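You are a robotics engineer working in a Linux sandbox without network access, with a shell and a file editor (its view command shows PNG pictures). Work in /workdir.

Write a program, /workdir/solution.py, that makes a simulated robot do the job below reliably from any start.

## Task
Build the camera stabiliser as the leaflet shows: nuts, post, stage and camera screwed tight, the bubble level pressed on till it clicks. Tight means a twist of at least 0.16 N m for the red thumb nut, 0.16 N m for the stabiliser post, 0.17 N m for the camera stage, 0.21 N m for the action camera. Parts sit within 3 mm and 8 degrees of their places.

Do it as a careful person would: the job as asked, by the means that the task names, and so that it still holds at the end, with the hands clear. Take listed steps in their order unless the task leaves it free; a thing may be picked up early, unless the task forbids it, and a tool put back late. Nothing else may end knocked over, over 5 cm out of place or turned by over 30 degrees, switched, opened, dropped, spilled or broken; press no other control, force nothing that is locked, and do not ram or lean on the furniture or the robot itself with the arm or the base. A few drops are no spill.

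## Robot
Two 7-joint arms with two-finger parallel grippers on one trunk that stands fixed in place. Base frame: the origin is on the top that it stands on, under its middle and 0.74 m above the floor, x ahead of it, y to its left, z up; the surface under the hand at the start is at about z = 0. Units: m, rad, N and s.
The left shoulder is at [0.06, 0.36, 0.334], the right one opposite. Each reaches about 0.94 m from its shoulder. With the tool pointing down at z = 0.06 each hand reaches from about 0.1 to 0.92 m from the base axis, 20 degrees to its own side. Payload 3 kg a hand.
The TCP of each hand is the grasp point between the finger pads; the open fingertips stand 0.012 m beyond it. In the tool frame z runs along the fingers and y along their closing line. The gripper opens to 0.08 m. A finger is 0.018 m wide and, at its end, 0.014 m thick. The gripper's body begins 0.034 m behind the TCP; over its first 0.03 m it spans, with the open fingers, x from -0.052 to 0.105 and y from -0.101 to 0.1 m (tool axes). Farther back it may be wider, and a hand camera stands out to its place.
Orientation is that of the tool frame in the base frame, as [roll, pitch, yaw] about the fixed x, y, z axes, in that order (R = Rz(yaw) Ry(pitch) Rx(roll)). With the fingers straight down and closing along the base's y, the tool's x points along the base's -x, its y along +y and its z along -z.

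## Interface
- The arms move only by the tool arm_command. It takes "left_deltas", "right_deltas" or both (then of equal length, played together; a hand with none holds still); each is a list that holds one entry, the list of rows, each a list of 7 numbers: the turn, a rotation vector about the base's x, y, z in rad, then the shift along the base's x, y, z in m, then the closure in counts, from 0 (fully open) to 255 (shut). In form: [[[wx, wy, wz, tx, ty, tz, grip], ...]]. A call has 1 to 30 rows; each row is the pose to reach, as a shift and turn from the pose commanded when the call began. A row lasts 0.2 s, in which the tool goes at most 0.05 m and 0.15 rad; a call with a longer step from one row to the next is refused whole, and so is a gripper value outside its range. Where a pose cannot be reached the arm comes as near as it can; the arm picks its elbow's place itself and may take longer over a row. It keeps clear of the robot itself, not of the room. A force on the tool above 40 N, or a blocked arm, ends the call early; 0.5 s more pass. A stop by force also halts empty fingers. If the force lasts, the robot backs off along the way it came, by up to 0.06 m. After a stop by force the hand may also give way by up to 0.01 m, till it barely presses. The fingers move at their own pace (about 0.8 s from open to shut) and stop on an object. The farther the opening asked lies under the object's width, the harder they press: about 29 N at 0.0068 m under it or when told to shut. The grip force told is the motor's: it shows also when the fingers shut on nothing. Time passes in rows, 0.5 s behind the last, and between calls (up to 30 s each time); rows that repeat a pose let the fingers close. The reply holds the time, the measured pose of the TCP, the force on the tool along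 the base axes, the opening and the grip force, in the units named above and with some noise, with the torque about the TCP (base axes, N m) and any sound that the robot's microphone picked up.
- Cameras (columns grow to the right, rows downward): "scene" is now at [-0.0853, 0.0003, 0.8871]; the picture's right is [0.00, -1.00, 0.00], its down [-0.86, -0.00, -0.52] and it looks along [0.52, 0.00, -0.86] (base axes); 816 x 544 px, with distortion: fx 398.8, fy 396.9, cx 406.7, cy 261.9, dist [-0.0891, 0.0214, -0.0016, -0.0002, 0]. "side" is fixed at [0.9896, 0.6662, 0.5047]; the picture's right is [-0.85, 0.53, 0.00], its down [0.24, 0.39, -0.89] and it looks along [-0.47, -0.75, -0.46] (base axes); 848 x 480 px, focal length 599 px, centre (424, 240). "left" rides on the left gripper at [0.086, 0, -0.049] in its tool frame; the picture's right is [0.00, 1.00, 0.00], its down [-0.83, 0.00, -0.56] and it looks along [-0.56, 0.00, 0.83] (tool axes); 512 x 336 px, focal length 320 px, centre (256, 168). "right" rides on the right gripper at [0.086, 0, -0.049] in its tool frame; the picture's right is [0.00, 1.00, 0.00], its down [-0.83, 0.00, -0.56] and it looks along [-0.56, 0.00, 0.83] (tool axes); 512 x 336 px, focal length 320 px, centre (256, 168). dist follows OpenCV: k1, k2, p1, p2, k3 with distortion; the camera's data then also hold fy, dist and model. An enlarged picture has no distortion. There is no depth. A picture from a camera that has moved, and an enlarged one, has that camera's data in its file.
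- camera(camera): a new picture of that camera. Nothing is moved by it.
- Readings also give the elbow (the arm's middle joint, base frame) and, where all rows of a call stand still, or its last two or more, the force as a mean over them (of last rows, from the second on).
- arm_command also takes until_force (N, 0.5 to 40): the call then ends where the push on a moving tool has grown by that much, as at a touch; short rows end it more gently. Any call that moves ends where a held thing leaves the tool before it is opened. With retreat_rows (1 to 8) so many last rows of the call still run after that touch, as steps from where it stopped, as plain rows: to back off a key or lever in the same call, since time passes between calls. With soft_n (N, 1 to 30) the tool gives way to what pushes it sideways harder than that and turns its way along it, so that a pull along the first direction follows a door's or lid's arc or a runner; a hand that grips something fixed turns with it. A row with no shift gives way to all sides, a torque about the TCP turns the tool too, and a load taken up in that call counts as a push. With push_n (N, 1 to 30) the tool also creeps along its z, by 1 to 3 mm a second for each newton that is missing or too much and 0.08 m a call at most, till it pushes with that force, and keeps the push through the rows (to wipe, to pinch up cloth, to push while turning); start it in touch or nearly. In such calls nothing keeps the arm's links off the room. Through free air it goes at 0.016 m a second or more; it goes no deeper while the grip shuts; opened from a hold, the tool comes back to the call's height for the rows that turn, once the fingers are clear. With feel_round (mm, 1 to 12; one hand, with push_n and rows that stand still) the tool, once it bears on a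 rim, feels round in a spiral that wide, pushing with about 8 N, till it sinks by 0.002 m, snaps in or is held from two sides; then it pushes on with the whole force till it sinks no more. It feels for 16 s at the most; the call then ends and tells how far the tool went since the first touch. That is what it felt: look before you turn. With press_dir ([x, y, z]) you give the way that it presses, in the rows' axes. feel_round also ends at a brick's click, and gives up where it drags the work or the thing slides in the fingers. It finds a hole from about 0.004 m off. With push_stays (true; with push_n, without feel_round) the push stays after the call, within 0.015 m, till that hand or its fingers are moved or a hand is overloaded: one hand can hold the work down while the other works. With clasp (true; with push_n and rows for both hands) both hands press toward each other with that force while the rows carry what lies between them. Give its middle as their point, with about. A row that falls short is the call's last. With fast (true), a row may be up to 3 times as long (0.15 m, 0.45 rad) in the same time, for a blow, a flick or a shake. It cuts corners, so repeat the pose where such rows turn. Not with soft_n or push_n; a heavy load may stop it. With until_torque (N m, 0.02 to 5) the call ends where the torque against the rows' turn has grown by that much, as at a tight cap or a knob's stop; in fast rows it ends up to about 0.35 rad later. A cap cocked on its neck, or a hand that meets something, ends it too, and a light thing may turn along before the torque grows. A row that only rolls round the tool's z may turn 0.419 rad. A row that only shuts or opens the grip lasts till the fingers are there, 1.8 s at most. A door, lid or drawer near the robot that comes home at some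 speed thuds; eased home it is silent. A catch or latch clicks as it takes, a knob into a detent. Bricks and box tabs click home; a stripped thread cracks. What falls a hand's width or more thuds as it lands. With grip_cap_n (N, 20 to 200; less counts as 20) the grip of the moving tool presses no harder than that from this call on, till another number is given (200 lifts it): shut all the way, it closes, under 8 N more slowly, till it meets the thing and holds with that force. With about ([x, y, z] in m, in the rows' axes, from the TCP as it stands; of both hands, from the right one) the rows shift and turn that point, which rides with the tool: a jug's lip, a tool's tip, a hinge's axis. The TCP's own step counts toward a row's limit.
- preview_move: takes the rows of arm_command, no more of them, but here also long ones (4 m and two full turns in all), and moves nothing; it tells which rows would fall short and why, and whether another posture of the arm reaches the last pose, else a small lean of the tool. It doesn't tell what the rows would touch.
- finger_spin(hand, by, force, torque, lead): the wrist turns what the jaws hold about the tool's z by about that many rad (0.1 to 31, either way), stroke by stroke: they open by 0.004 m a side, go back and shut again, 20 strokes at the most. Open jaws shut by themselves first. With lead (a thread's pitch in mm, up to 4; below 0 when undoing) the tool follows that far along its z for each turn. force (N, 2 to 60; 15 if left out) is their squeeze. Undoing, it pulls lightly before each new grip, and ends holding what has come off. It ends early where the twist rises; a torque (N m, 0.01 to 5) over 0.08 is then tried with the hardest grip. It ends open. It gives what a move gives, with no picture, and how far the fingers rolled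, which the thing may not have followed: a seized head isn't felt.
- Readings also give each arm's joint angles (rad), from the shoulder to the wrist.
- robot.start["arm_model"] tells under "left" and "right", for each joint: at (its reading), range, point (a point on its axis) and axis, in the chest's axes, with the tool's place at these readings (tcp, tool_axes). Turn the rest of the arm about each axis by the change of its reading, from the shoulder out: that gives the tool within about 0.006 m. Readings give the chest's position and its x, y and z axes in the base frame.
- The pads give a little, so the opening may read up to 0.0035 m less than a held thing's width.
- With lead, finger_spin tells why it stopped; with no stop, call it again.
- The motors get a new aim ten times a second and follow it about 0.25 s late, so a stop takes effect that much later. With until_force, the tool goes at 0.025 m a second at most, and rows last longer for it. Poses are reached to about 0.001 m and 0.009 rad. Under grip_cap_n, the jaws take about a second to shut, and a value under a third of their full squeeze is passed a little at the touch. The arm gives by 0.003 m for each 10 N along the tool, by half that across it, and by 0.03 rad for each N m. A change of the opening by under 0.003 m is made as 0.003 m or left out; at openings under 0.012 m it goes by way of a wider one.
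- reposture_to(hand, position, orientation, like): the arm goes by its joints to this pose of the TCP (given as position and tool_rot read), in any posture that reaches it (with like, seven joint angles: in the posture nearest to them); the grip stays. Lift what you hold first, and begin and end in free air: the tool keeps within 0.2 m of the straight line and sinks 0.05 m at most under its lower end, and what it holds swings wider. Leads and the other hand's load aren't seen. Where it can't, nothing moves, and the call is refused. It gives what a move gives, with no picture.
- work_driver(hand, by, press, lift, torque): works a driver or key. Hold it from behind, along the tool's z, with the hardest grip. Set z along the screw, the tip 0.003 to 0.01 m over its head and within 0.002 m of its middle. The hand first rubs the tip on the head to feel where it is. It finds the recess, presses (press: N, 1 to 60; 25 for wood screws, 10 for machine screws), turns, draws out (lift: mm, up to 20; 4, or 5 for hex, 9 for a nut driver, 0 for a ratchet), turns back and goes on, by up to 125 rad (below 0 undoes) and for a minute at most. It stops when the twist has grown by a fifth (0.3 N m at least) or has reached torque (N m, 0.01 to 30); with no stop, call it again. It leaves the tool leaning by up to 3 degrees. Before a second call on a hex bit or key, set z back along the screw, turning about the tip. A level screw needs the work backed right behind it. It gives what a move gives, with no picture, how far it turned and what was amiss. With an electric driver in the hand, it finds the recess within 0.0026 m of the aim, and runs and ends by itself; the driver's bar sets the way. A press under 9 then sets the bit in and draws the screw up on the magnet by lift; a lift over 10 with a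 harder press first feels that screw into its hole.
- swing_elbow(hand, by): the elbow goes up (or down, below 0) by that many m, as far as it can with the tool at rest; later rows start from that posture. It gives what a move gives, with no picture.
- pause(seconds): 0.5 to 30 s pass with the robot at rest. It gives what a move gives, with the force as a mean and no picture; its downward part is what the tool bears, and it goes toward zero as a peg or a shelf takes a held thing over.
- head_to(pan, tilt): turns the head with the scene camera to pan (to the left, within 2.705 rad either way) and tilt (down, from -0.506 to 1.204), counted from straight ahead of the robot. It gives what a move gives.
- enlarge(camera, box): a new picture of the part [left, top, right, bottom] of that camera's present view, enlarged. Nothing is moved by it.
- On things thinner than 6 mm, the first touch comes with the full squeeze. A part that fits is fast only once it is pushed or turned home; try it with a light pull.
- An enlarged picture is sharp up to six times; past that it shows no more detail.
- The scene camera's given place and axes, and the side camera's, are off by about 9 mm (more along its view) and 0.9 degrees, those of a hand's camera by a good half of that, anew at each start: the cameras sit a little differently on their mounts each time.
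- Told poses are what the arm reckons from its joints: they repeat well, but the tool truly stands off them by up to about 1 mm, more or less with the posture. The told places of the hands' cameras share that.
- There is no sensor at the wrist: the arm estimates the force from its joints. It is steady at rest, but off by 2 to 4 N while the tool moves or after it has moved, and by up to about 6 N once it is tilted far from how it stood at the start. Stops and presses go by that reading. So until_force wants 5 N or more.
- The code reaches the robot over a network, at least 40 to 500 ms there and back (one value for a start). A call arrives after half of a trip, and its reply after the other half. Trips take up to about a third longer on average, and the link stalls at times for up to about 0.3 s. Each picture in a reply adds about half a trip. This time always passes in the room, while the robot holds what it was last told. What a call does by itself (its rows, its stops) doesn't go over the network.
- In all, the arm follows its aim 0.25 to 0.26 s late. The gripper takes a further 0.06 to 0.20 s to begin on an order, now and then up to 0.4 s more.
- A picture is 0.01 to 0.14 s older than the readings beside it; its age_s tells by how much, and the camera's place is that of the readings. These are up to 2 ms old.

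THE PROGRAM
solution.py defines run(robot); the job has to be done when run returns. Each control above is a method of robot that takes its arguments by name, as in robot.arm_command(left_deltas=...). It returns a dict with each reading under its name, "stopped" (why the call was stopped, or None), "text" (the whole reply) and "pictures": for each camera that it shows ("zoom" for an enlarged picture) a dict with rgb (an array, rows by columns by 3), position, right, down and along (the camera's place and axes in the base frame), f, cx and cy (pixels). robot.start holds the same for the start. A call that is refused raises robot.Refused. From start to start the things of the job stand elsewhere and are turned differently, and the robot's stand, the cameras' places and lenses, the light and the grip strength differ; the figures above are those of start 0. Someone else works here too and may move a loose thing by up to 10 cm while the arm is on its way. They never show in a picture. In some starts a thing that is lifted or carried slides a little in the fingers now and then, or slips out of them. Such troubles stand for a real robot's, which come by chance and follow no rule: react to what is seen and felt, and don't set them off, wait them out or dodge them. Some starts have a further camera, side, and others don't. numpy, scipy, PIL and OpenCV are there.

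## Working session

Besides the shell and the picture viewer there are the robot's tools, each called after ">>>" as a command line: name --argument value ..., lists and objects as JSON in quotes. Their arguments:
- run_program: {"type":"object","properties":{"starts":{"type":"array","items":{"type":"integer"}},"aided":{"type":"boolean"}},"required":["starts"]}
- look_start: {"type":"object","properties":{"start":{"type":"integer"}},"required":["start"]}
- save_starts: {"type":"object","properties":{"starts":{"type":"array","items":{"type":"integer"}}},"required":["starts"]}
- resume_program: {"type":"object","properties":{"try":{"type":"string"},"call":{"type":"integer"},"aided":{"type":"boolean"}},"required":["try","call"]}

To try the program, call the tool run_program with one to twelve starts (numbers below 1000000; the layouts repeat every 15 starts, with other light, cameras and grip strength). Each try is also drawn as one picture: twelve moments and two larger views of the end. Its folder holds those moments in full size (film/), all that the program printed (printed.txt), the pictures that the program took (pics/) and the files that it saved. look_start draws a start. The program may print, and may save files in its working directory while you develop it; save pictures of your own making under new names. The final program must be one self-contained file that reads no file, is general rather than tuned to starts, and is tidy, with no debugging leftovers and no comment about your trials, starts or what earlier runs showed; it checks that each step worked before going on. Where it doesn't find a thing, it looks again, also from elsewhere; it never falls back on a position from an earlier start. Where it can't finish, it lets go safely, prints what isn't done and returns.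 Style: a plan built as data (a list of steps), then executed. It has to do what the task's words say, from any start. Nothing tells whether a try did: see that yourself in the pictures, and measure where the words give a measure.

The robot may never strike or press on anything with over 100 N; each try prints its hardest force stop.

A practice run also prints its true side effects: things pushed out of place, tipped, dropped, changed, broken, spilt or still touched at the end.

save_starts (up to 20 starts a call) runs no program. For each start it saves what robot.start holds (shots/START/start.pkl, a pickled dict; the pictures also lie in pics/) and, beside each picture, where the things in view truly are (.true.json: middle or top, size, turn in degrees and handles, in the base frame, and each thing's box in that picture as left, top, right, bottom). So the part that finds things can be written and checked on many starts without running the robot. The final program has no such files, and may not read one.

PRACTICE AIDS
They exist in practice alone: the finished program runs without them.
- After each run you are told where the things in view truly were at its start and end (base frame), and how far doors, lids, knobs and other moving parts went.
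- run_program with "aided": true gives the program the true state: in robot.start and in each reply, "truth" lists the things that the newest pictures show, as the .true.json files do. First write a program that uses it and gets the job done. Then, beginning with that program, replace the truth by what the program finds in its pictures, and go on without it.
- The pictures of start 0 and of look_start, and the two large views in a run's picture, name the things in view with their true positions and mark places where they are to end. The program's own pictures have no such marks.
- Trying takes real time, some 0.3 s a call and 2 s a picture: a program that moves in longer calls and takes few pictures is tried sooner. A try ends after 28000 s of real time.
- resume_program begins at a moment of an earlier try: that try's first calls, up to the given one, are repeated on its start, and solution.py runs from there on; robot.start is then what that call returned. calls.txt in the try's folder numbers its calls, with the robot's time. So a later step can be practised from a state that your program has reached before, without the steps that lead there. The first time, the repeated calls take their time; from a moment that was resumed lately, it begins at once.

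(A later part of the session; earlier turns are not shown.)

>>> run_program --starts '[16,18,19,20]'

```text
start 16: the program ran to its end; ended at 429 s after 274 calls; force stops 0; side effects: none; picture: runs/017_start16/film.png
truly, at the start (base frame, m): large counterweight middle [0.63, -0.295, 0.017], turned 69.0 degrees; large counterweight middle [0.332, -0.467, 0.011], turned 168.0 degrees; small counterweight middle [0.376, -0.366, 0.017], turned -1.0 degrees; large counterweight middle [0.582, -0.505, 0.005], turned 66.0 degrees; large counterweight middle [0.585, -0.395, 0.017], turned 144.0 degrees; small counterweight middle [0.298, -0.373, 0.005], turned 19.0 degrees; bearing ring middle [0.648, 0.237, 0.016], turned 28.0 degrees; gimbal handle middle [0.48, 0.174, 0.026], turned -58.0 degrees; top collar middle [0.618, 0.138, 0.018], turned -149.0 degrees; red thumb nut middle [0.613, -0.186, 0.019], turned -155.0 degrees; red thumb nut middle [0.486, -0.459, 0.012], turned -59.0 degrees; stabiliser post middle [0.41, 0.1, 0.095], turned 90.0 degrees; camera stage middle [0.498, 0.107, 0.026], turned 151.0 degrees; action camera middle [0.347, 0.131, 0.032], turned -121.0 degrees; bubble level middle [0.607, -0.068, 0.019], turned -95.0 degrees; stabiliser foot middle [0.495, -0.1, 0.039], turned 90.0 degrees
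truly, at the end (base frame, m): large counterweight middle [0.63, -0.295, 0.017], turned 69.0 degrees; large counterweight middle [0.332, -0.467, 0.011], turned 168.0 degrees; small counterweight middle [0.376, -0.366, 0.017], turned -1.0 degrees; large counterweight middle [0.582, -0.505, 0.005], turned 66.0 degrees; large counterweight middle [0.585, -0.395, 0.017], turned 144.0 degrees; small counterweight middle [0.298, -0.373, 0.005], turned 19.0 degrees; bearing ring middle [0.648, 0.237, 0.016], turned 28.0 degrees; gimbal handle middle [0.48, 0.174, 0.026], turned -58.0 degrees; top collar middle [0.618, 0.138, 0.018], turned -149.0 degrees; red thumb nut middle [0.613, -0.186, 0.019], turned -155.0 degrees; red thumb nut middle [0.486, -0.459, 0.012], turned -61.0 degrees; stabiliser post middle [0.41, 0.1, 0.095], turned 90.0 degrees; camera stage middle [0.498, 0.107, 0.026], turned 151.0 degrees; action camera middle [0.359, 0.133, 0.032], turned -108.0 degrees; bubble level middle [0.607, -0.068, 0.019], turned -95.0 degrees; tour t-shirt middle [0.286, -0.586, 0.035], its own corners (two of the hem, then the upper outer ends) [[0.262, -0.526, 0.001], [0.309, -0.577, 0.001], [0.275, -0.692, 0.001], [0.247, -0.611, 0.001]], the middle of its top edge [0.264, -0.602, 0.077], 17% lying open
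r 27.0 0.12:402 0.16:332 0.2:101 0.25:001 [-0.06, -0.06, -0.07, -0.08, -0.08, -0.07, -0.07, -0.07]
l 26.8 0.12:043 0.16:301 0.2:000 0.25:000 [0.12, 0.13, 0.14, 0.15, 0.14, 0.13, 0.14, 0.15]
left 19 t 429.3 wall 437

start 18: the program ran to its end; ended at 432 s after 274 calls; force stops 0; side effects: none; picture: runs/017_start18/film.png
truly, at the start (base frame, m): large counterweight middle [0.641, -0.276, 0.017], turned 5.0 degrees; large counterweight middle [0.315, -0.053, 0.005], turned 48.0 degrees; small counterweight middle [0.526, -0.389, 0.005], turned -36.0 degrees; large counterweight middle [0.42, -0.099, 0.017], turned -99.0 degrees; large counterweight middle [0.45, -0.397, 0.005], turned -14.0 degrees; small counterweight middle [0.36, -0.126, 0.017], turned -91.0 degrees; bearing ring middle [0.64, 0.161, 0.016], turned 86.0 degrees; gimbal handle middle [0.285, 0.246, 0.014], turned -170.0 degrees; top collar middle [0.435, 0.311, 0.018], turned 153.0 degrees; red thumb nut middle [0.351, -0.32, 0.019], turned -131.0 degrees; red thumb nut middle [0.635, -0.13, 0.019], turned -20.0 degrees; stabiliser post middle [0.41, 0.2, 0.095], turned 90.0 degrees; camera stage middle [0.39, 0.111, 0.026], turned 117.0 degrees; action camera middle [0.511, 0.246, 0.032], turned 102.0 degrees; bubble level middle [0.57, 0.021, 0.019], turned -153.0 degrees; stabiliser foot middle [0.495, 0.0, 0.039], turned 90.0 degrees
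truly, at the end (base frame, m): large counterweight middle [0.651, -0.274, 0.017], turned 6.0 degrees; large counterweight middle [0.336, -0.054, 0.005], turned 53.0 degrees; small counterweight middle [0.526, -0.389, 0.005], turned -36.0 degrees; large counterweight middle [0.428, -0.1, 0.017], turned -99.0 degrees; large counterweight middle [0.45, -0.397, 0.005], turned -14.0 degrees; small counterweight middle [0.368, -0.127, 0.017], turned -90.0 degrees; bearing ring middle [0.647, 0.163, 0.016], turned 86.0 degrees; gimbal handle middle [0.285, 0.246, 0.014], turned -170.0 degrees; top collar middle [0.44, 0.31, 0.018], turned 154.0 degrees; red thumb nut middle [0.364, -0.321, 0.019], turned -131.0 degrees; red thumb nut middle [0.645, -0.128, 0.019], turned -20.0 degrees; stabiliser post middle [0.418, 0.199, 0.095], turned 91.0 degrees; camera stage middle [0.398, 0.11, 0.026], turned 118.0 degrees; action camera middle [0.517, 0.246, 0.032], turned 103.0 degrees; bubble level middle [0.578, 0.022, 0.019], turned -153.0 degrees; tour t-shirt middle [0.286, -0.486, 0.035], its own corners (two of the hem, then the upper outer ends) [[0.262, -0.426, 0.001], [0.309, -0.477, 0.001], [0.276, -0.592, 0.001], [0.247, -0.51, 0.001]], the middle of its top edge [0.265, -0.502, 0.077], 17% lying open
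r 26.4 0.12:542 0.16:411 0.2:300 0.25:321 [-0.03, -0.03, -0.04, -0.04, -0.03, -0.03, -0.03, -0.03]
l 27.0 0.12:401 0.16:311 0.2:200 0.25:000 [-0.25, -0.25, -0.24, -0.24, -0.24, -0.24, -0.25, -0.25]
left 19 t 431.9 wall 500

start 19: the program ran to its end; ended at 437 s after 274 calls; force stops 0; side effects: none; picture: runs/017_start19/film.png
truly, at the start (base frame, m): large counterweight middle [0.464, -0.23, 0.017], turned -125.0 degrees; large counterweight middle [0.291, -0.277, 0.005], turned -38.0 degrees; small counterweight middle [0.575, -0.354, 0.014], turned -171.0 degrees; large counterweight middle [0.338, -0.108, 0.014], turned 137.0 degrees; large counterweight middle [0.645, -0.184, 0.017], turned 28.0 degrees; small counterweight middle [0.47, -0.314, 0.017], turned 48.0 degrees; bearing ring middle [0.378, 0.324, 0.016], turned -86.0 degrees; gimbal handle middle [0.307, 0.241, 0.015], turned 24.0 degrees; top collar middle [0.335, 0.046, 0.012], turned 131.0 degrees; red thumb nut middle [0.336, -0.356, 0.01], turned -21.0 degrees; red thumb nut middle [0.645, -0.364, 0.007], turned 118.0 degrees; stabiliser post middle [0.41, 0.2, 0.095], turned 90.0 degrees; camera stage middle [0.409, 0.098, 0.026], turned -137.0 degrees; action camera middle [0.532, 0.161, 0.032], turned 36.0 degrees; bubble level middle [0.636, 0.015, 0.019], turned 111.0 degrees; stabiliser foot middle [0.495, 0.0, 0.039], turned 90.0 degrees
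truly, at the end (base frame, m): large counterweight middle [0.464, -0.23, 0.017], turned -125.0 degrees; large counterweight middle [0.291, -0.277, 0.005], turned -38.0 degrees; small counterweight middle [0.575, -0.355, 0.014], turned -172.0 degrees; large counterweight middle [0.354, -0.105, 0.017], turned 139.0 degrees; large counterweight middle [0.645, -0.184, 0.017], turned 28.0 degrees; small counterweight middle [0.47, -0.314, 0.017], turned 48.0 degrees; bearing ring middle [0.378, 0.324, 0.016], turned -86.0 degrees; gimbal handle middle [0.303, 0.233, 0.015], turned 56.0 degrees; top collar middle [0.335, 0.046, 0.012], turned 130.0 degrees; red thumb nut middle [0.336, -0.356, 0.01], turned -21.0 degrees; red thumb nut middle [0.645, -0.364, 0.007], turned 118.0 degrees; stabiliser post middle [0.41, 0.2, 0.095], turned 90.0 degrees; camera stage middle [0.409, 0.098, 0.026], turned -137.0 degrees; action camera middle [0.532, 0.161, 0.032], turned 36.0 degrees; bubble level middle [0.636, 0.015, 0.019], turned 111.0 degrees; tour t-shirt middle [0.286, -0.486, 0.035], its own corners (two of the hem, then the upper outer ends) [[0.262, -0.426, 0.001], [0.309, -0.477, 0.001], [0.275, -0.592, 0.001], [0.247, -0.511, 0.001]], the middle of its top edge [0.264, -0.502, 0.077], 17% lying open
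r 24.2 0.12:102 0.16:201 0.2:100 0.25:100 [-0.15, -0.14, -0.14, -0.16, -0.15, -0.15, -0.15, -0.16]
l 21.0 0.12:211 0.16:200 0.2:000 0.25:000 [0.12, 0.12, 0.14, 0.12, 0.13, 0.14, 0.14, 0.14]
left 19 t 436.6 wall 478

start 20: the program ran to its end; ended at 565 s after 274 calls; force stops 0; side effects: none; picture: runs/017_start20/film.png
truly, at the start (base frame, m): large counterweight middle [0.574, -0.135, 0.017], turned 63.0 degrees; large counterweight middle [0.378, -0.227, 0.017], turned -5.0 degrees; small counterweight middle [0.419, -0.105, 0.017], turned 56.0 degrees; large counterweight middle [0.624, -0.225, 0.017], turned -132.0 degrees; large counterweight middle [0.349, -0.072, 0.017], turned 141.0 degrees; small counterweight middle [0.391, -0.167, 0.017], turned 96.0 degrees; bearing ring middle [0.545, 0.301, 0.016], turned -135.0 degrees; gimbal handle middle [0.296, 0.151, 0.014], turned 161.0 degrees; top collar middle [0.576, 0.033, 0.018], turned 37.0 degrees; red thumb nut middle [0.567, -0.3, 0.019], turned 173.0 degrees; red thumb nut middle [0.519, -0.37, 0.007], turned -117.0 degrees; stabiliser post middle [0.41, 0.2, 0.095], turned 90.0 degrees; camera stage middle [0.466, 0.201, 0.026], turned 66.0 degrees; action camera middle [0.336, 0.288, 0.029], turned 6.0 degrees; bubble level middle [0.625, 0.365, 0.011], turned -6.0 degrees; stabiliser foot middle [0.495, 0.0, 0.039], turned 90.0 degrees
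truly, at the end (base frame, m): large counterweight middle [0.574, -0.135, 0.017], turned 63.0 degrees; large counterweight middle [0.378, -0.227, 0.017], turned -5.0 degrees; small counterweight middle [0.419, -0.105, 0.017], turned 56.0 degrees; large counterweight middle [0.624, -0.225, 0.017], turned -132.0 degrees; large counterweight middle [0.35, -0.072, 0.017], turned 141.0 degrees; small counterweight middle [0.391, -0.167, 0.017], turned 96.0 degrees; bearing ring middle [0.545, 0.301, 0.016], turned -135.0 degrees; gimbal handle middle [0.308, 0.16, 0.033], turned 176.0 degrees; top collar middle [0.576, 0.033, 0.018], turned 37.0 degrees; red thumb nut middle [0.567, -0.3, 0.019], turned 173.0 degrees; red thumb nut middle [0.519, -0.37, 0.007], turned -117.0 degrees; stabiliser post middle [0.41, 0.2, 0.095], turned 90.0 degrees; camera stage middle [0.466, 0.201, 0.026], turned 66.0 degrees; action camera middle [0.336, 0.288, 0.029], turned 6.0 degrees; bubble level middle [0.625, 0.365, 0.011], turned -6.0 degrees; tour t-shirt middle [0.286, -0.486, 0.035], its own corners (two of the hem, then the upper outer ends) [[0.262, -0.426, 0.001], [0.309, -0.477, 0.001], [0.275, -0.592, 0.001], [0.247, -0.511, 0.001]], the middle of its top edge [0.264, -0.502, 0.077], 17% lying open
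r 27.8 0.12:442 0.16:511 0.2:223 0.25:110 [-0.05, -0.07, -0.04, -0.05, -0.07, -0.08, -0.07, -0.07]
l 28.5 0.12:225 0.16:330 0.2:200 0.25:000 [-0.06, -0.07, -0.07, -0.07, -0.07, -0.06, -0.06, -0.06]
left 19 t 565.0 wall 529
```

View /workdir/runs/017_start18/film.png

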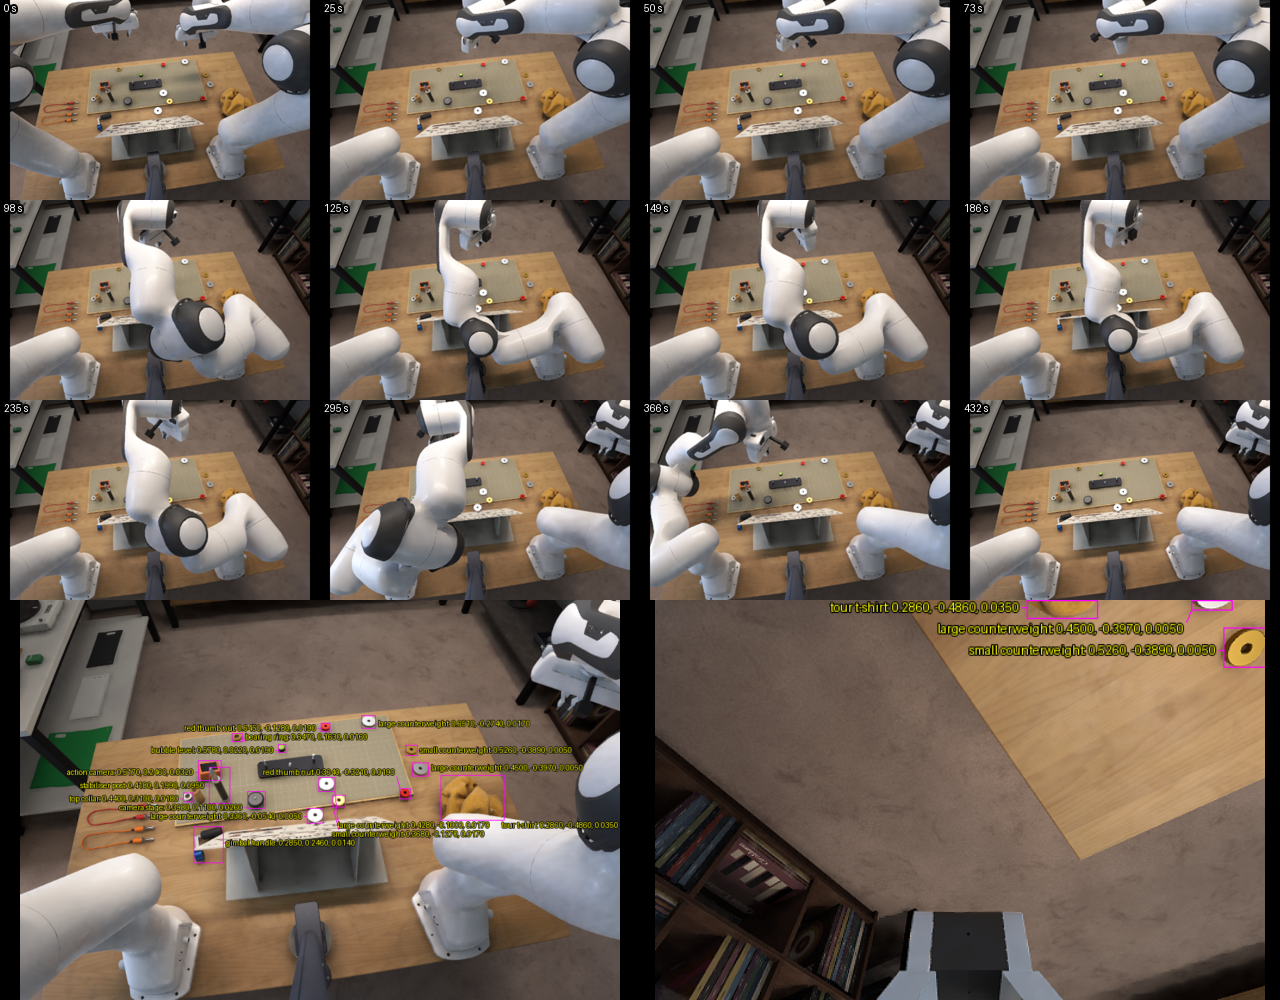

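```bash
cd /workdir; grep " q \[" runs/017_start18/log.txt | awk 'NR<=40' | sed 's/ arm_//; s/until_//; s/F \[.*q \[/q [/; s/p \[[^]]*\]//' | cut -c1-130 | awk 'NR%1==0' | head -34; grep -c . runs/017_start18/log.txt
```

```text
    7   12.0  . r n13 g0   yaw -0.2 tilt 0.5 q [ 0.2 -0.1  0.4  2.1  0.   1.1  0.6] 
   10   19.3  . r n16 g255   yaw 126.6 tilt 0.1 q [ 0.3 -0.1  0.3  2.1  0.   1.1 -1.6] 
   12   24.6  . r n13 g255 {'torque': 0.12}  yaw 57.5 tilt 0.1 q [ 0.2 -0.1  0.3  2.1  0.   1.1 -0.4] stopped in row 13 (right han
   15   30.9  . r n10 g255   yaw 97.2 tilt 0.1 q [ 0.3 -0.1  0.3  2.1  0.   1.1 -1.1] 
   17   34.6  . r n13 g255 {'torque': 0.12}  yaw 57.2 tilt 0.1 q [ 0.2 -0.1  0.3  2.1  0.   1.1 -0.4] stopped in row 10 (right han
   22   44.0  . r n13 g255 {'torque': 0.12}  yaw 29.5 tilt 0.1 q [ 0.2 -0.1  0.3  2.1  0.   1.1  0. ] stopped in row 10 (right han
   27   54.5  . r n13 g255 {'torque': 0.12}  yaw -28.7 tilt 0.3 q [ 0.2 -0.1  0.4  2.1  0.   1.1  1.1] 
   30   60.8  . r n11 g255   yaw 11.6 tilt 0.2 q [ 0.2 -0.1  0.3  2.2  0.   1.   0.4] 
   32   63.0  . r n13 g255 {'torque': 0.12}  yaw 9.9 tilt 0.1 q [ 0.2 -0.1  0.3  2.2  0.   1.   0.4] stopped in row 5 (right hand)
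   37   72.9  . r n13 g255 {'torque': 0.12}  yaw -81.7 tilt 0.2 q [ 0.2 -0.1  0.4  2.2  0.   1.   2. ] stopped in row 13 (right ha
   40   78.8  . r n19 g255   yaw -134.9 tilt 0.8 q [-1.4 -1.6  1.1  2.   1.4  2.   2.1] right hand out of reach, approached as far
   42   81.2  . r n13 g255 {'torque': 0.16}  yaw -135.4 tilt 1.0 q [-1.4 -1.7  1.   2.   1.5  2.1  2.1] right hand out of reach, a
   45   83.6  . r n16 g255   yaw -135.8 tilt 0.5 q [-1.4 -1.7  1.   2.   1.5  2.1  2.1] right hand out of reach, approached as far
   47   85.9  . r n13 g255 {'torque': 0.16}  yaw -135.9 tilt 0.9 q [-1.4 -1.7  1.   2.   1.4  2.1  2.1] right hand out of reach, a
   50   88.4  . r n20 g255   yaw -136.4 tilt 0.9 q [-1.4 -1.7  1.   2.   1.4  2.1  2.1] right hand out of reach, approached as far
   52   91.0  . r n13 g255 {'torque': 0.16}  yaw -136.6 tilt 1.3 q [-1.4 -1.7  1.   2.   1.4  2.1  2.1] right hand out of reach, a
   55   97.8  . r n23 g255   yaw 40.2 tilt 0.2 q [-1.2 -1.1  1.3  2.1  1.   1.6 -0.9] hardest press of base, trunk or arm so far: 
   57  100.5  . r n13 g255 {'torque': 0.16}  yaw 33.4 tilt 0.1 q [-1.2 -1.1  1.3  2.1  1.1  1.6 -0.8] hardest press of base, trunk
   62  107.3  . r n13 g255 {'torque': 0.16}  yaw 15.1 tilt 0.0 q [-1.2 -1.2  1.3  2.1  1.1  1.6 -0.4] hardest press of base, trunk
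   67  116.4  . r n13 g255 {'torque': 0.16}  yaw -86.1 tilt 0.3 q [-1.3 -1.4  1.2  2.1  1.2  1.8  1.2] hardest press of base, trun
   70  121.6  . r n14 g255   yaw -137.0 tilt 0.6 q [-1.4 -1.7  1.   2.   1.4  2.1  2.1] right hand out of reach, approached as far
   72  123.9  . r n13 g255 {'torque': 0.2}  yaw -137.3 tilt 1.1 q [-1.4 -1.7  1.   2.   1.4  2.1  2.1] right hand out of reach, ap
   75  126.4  . r n16 g255   yaw -137.7 tilt 1.0 q [-1.4 -1.7  1.   2.1  1.4  2.1  2.1] right hand out of reach, approached as far
   77  128.9  . r n13 g255 {'torque': 0.2}  yaw -137.4 tilt 1.2 q [-1.4 -1.6  1.1  2.1  1.4  2.   2.1] the right upper arm leant o
   80  131.3  . r n20 g255   yaw -137.8 tilt 1.2 q [-1.4 -1.7  1.   2.1  1.4  2.1  2.1] right hand out of reach, approached as far
   82  133.6  . r n13 g255 {'torque': 0.2}  yaw -138.1 tilt 1.4 q [-1.4 -1.7  1.   2.1  1.4  2.1  2.1] right hand out of reach, ap
   85  140.5  . r n23 g255   yaw 40.4 tilt 0.1 q [-1.1 -1.1  1.3  2.1  1.   1.6 -0.9] hardest press of base, trunk or arm so far: 
   87  144.9  . r n13 g255 {'torque': 0.2}  yaw -28.6 tilt 0.2 q [-1.2 -1.3  1.2  2.1  1.1  1.7  0.3] hardest press of base, trunk
   90  151.6  . r n11 g255   yaw 11.4 tilt 0.3 q [-1.2 -1.2  1.2  2.1  1.1  1.7 -0.4] hardest press of base, trunk or arm so far: 
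   92  156.0  . r n13 g255 {'torque': 0.2}  yaw -57.7 tilt 0.3 q [-1.2 -1.4  1.2  2.1  1.2  1.8  0.7] hardest press of base, trunk
   95  162.3  . r n11 g255   yaw -17.1 tilt 0.4 q [-1.2 -1.3  1.2  2.1  1.1  1.7  0.1] hardest press of base, trunk or arm so far:
   97  167.1  . r n13 g255 {'torque': 0.2}  yaw -86.1 tilt 0.2 q [-1.3 -1.4  1.2  2.1  1.2  1.8  1.2] hardest press of base, trunk
  100  171.7  . r n13 g255   yaw -138.4 tilt 0.5 q [-1.4 -1.7  1.   2.1  1.4  2.1  2.1] right hand out of reach, approached as far
  102  174.1  . r n13 g255 {'torque': 0.25}  yaw -138.9 tilt 0.6 q [-1.4 -1.7  1.   2.1  1.4  2.1  2.1] right hand out of reach, a
257
```

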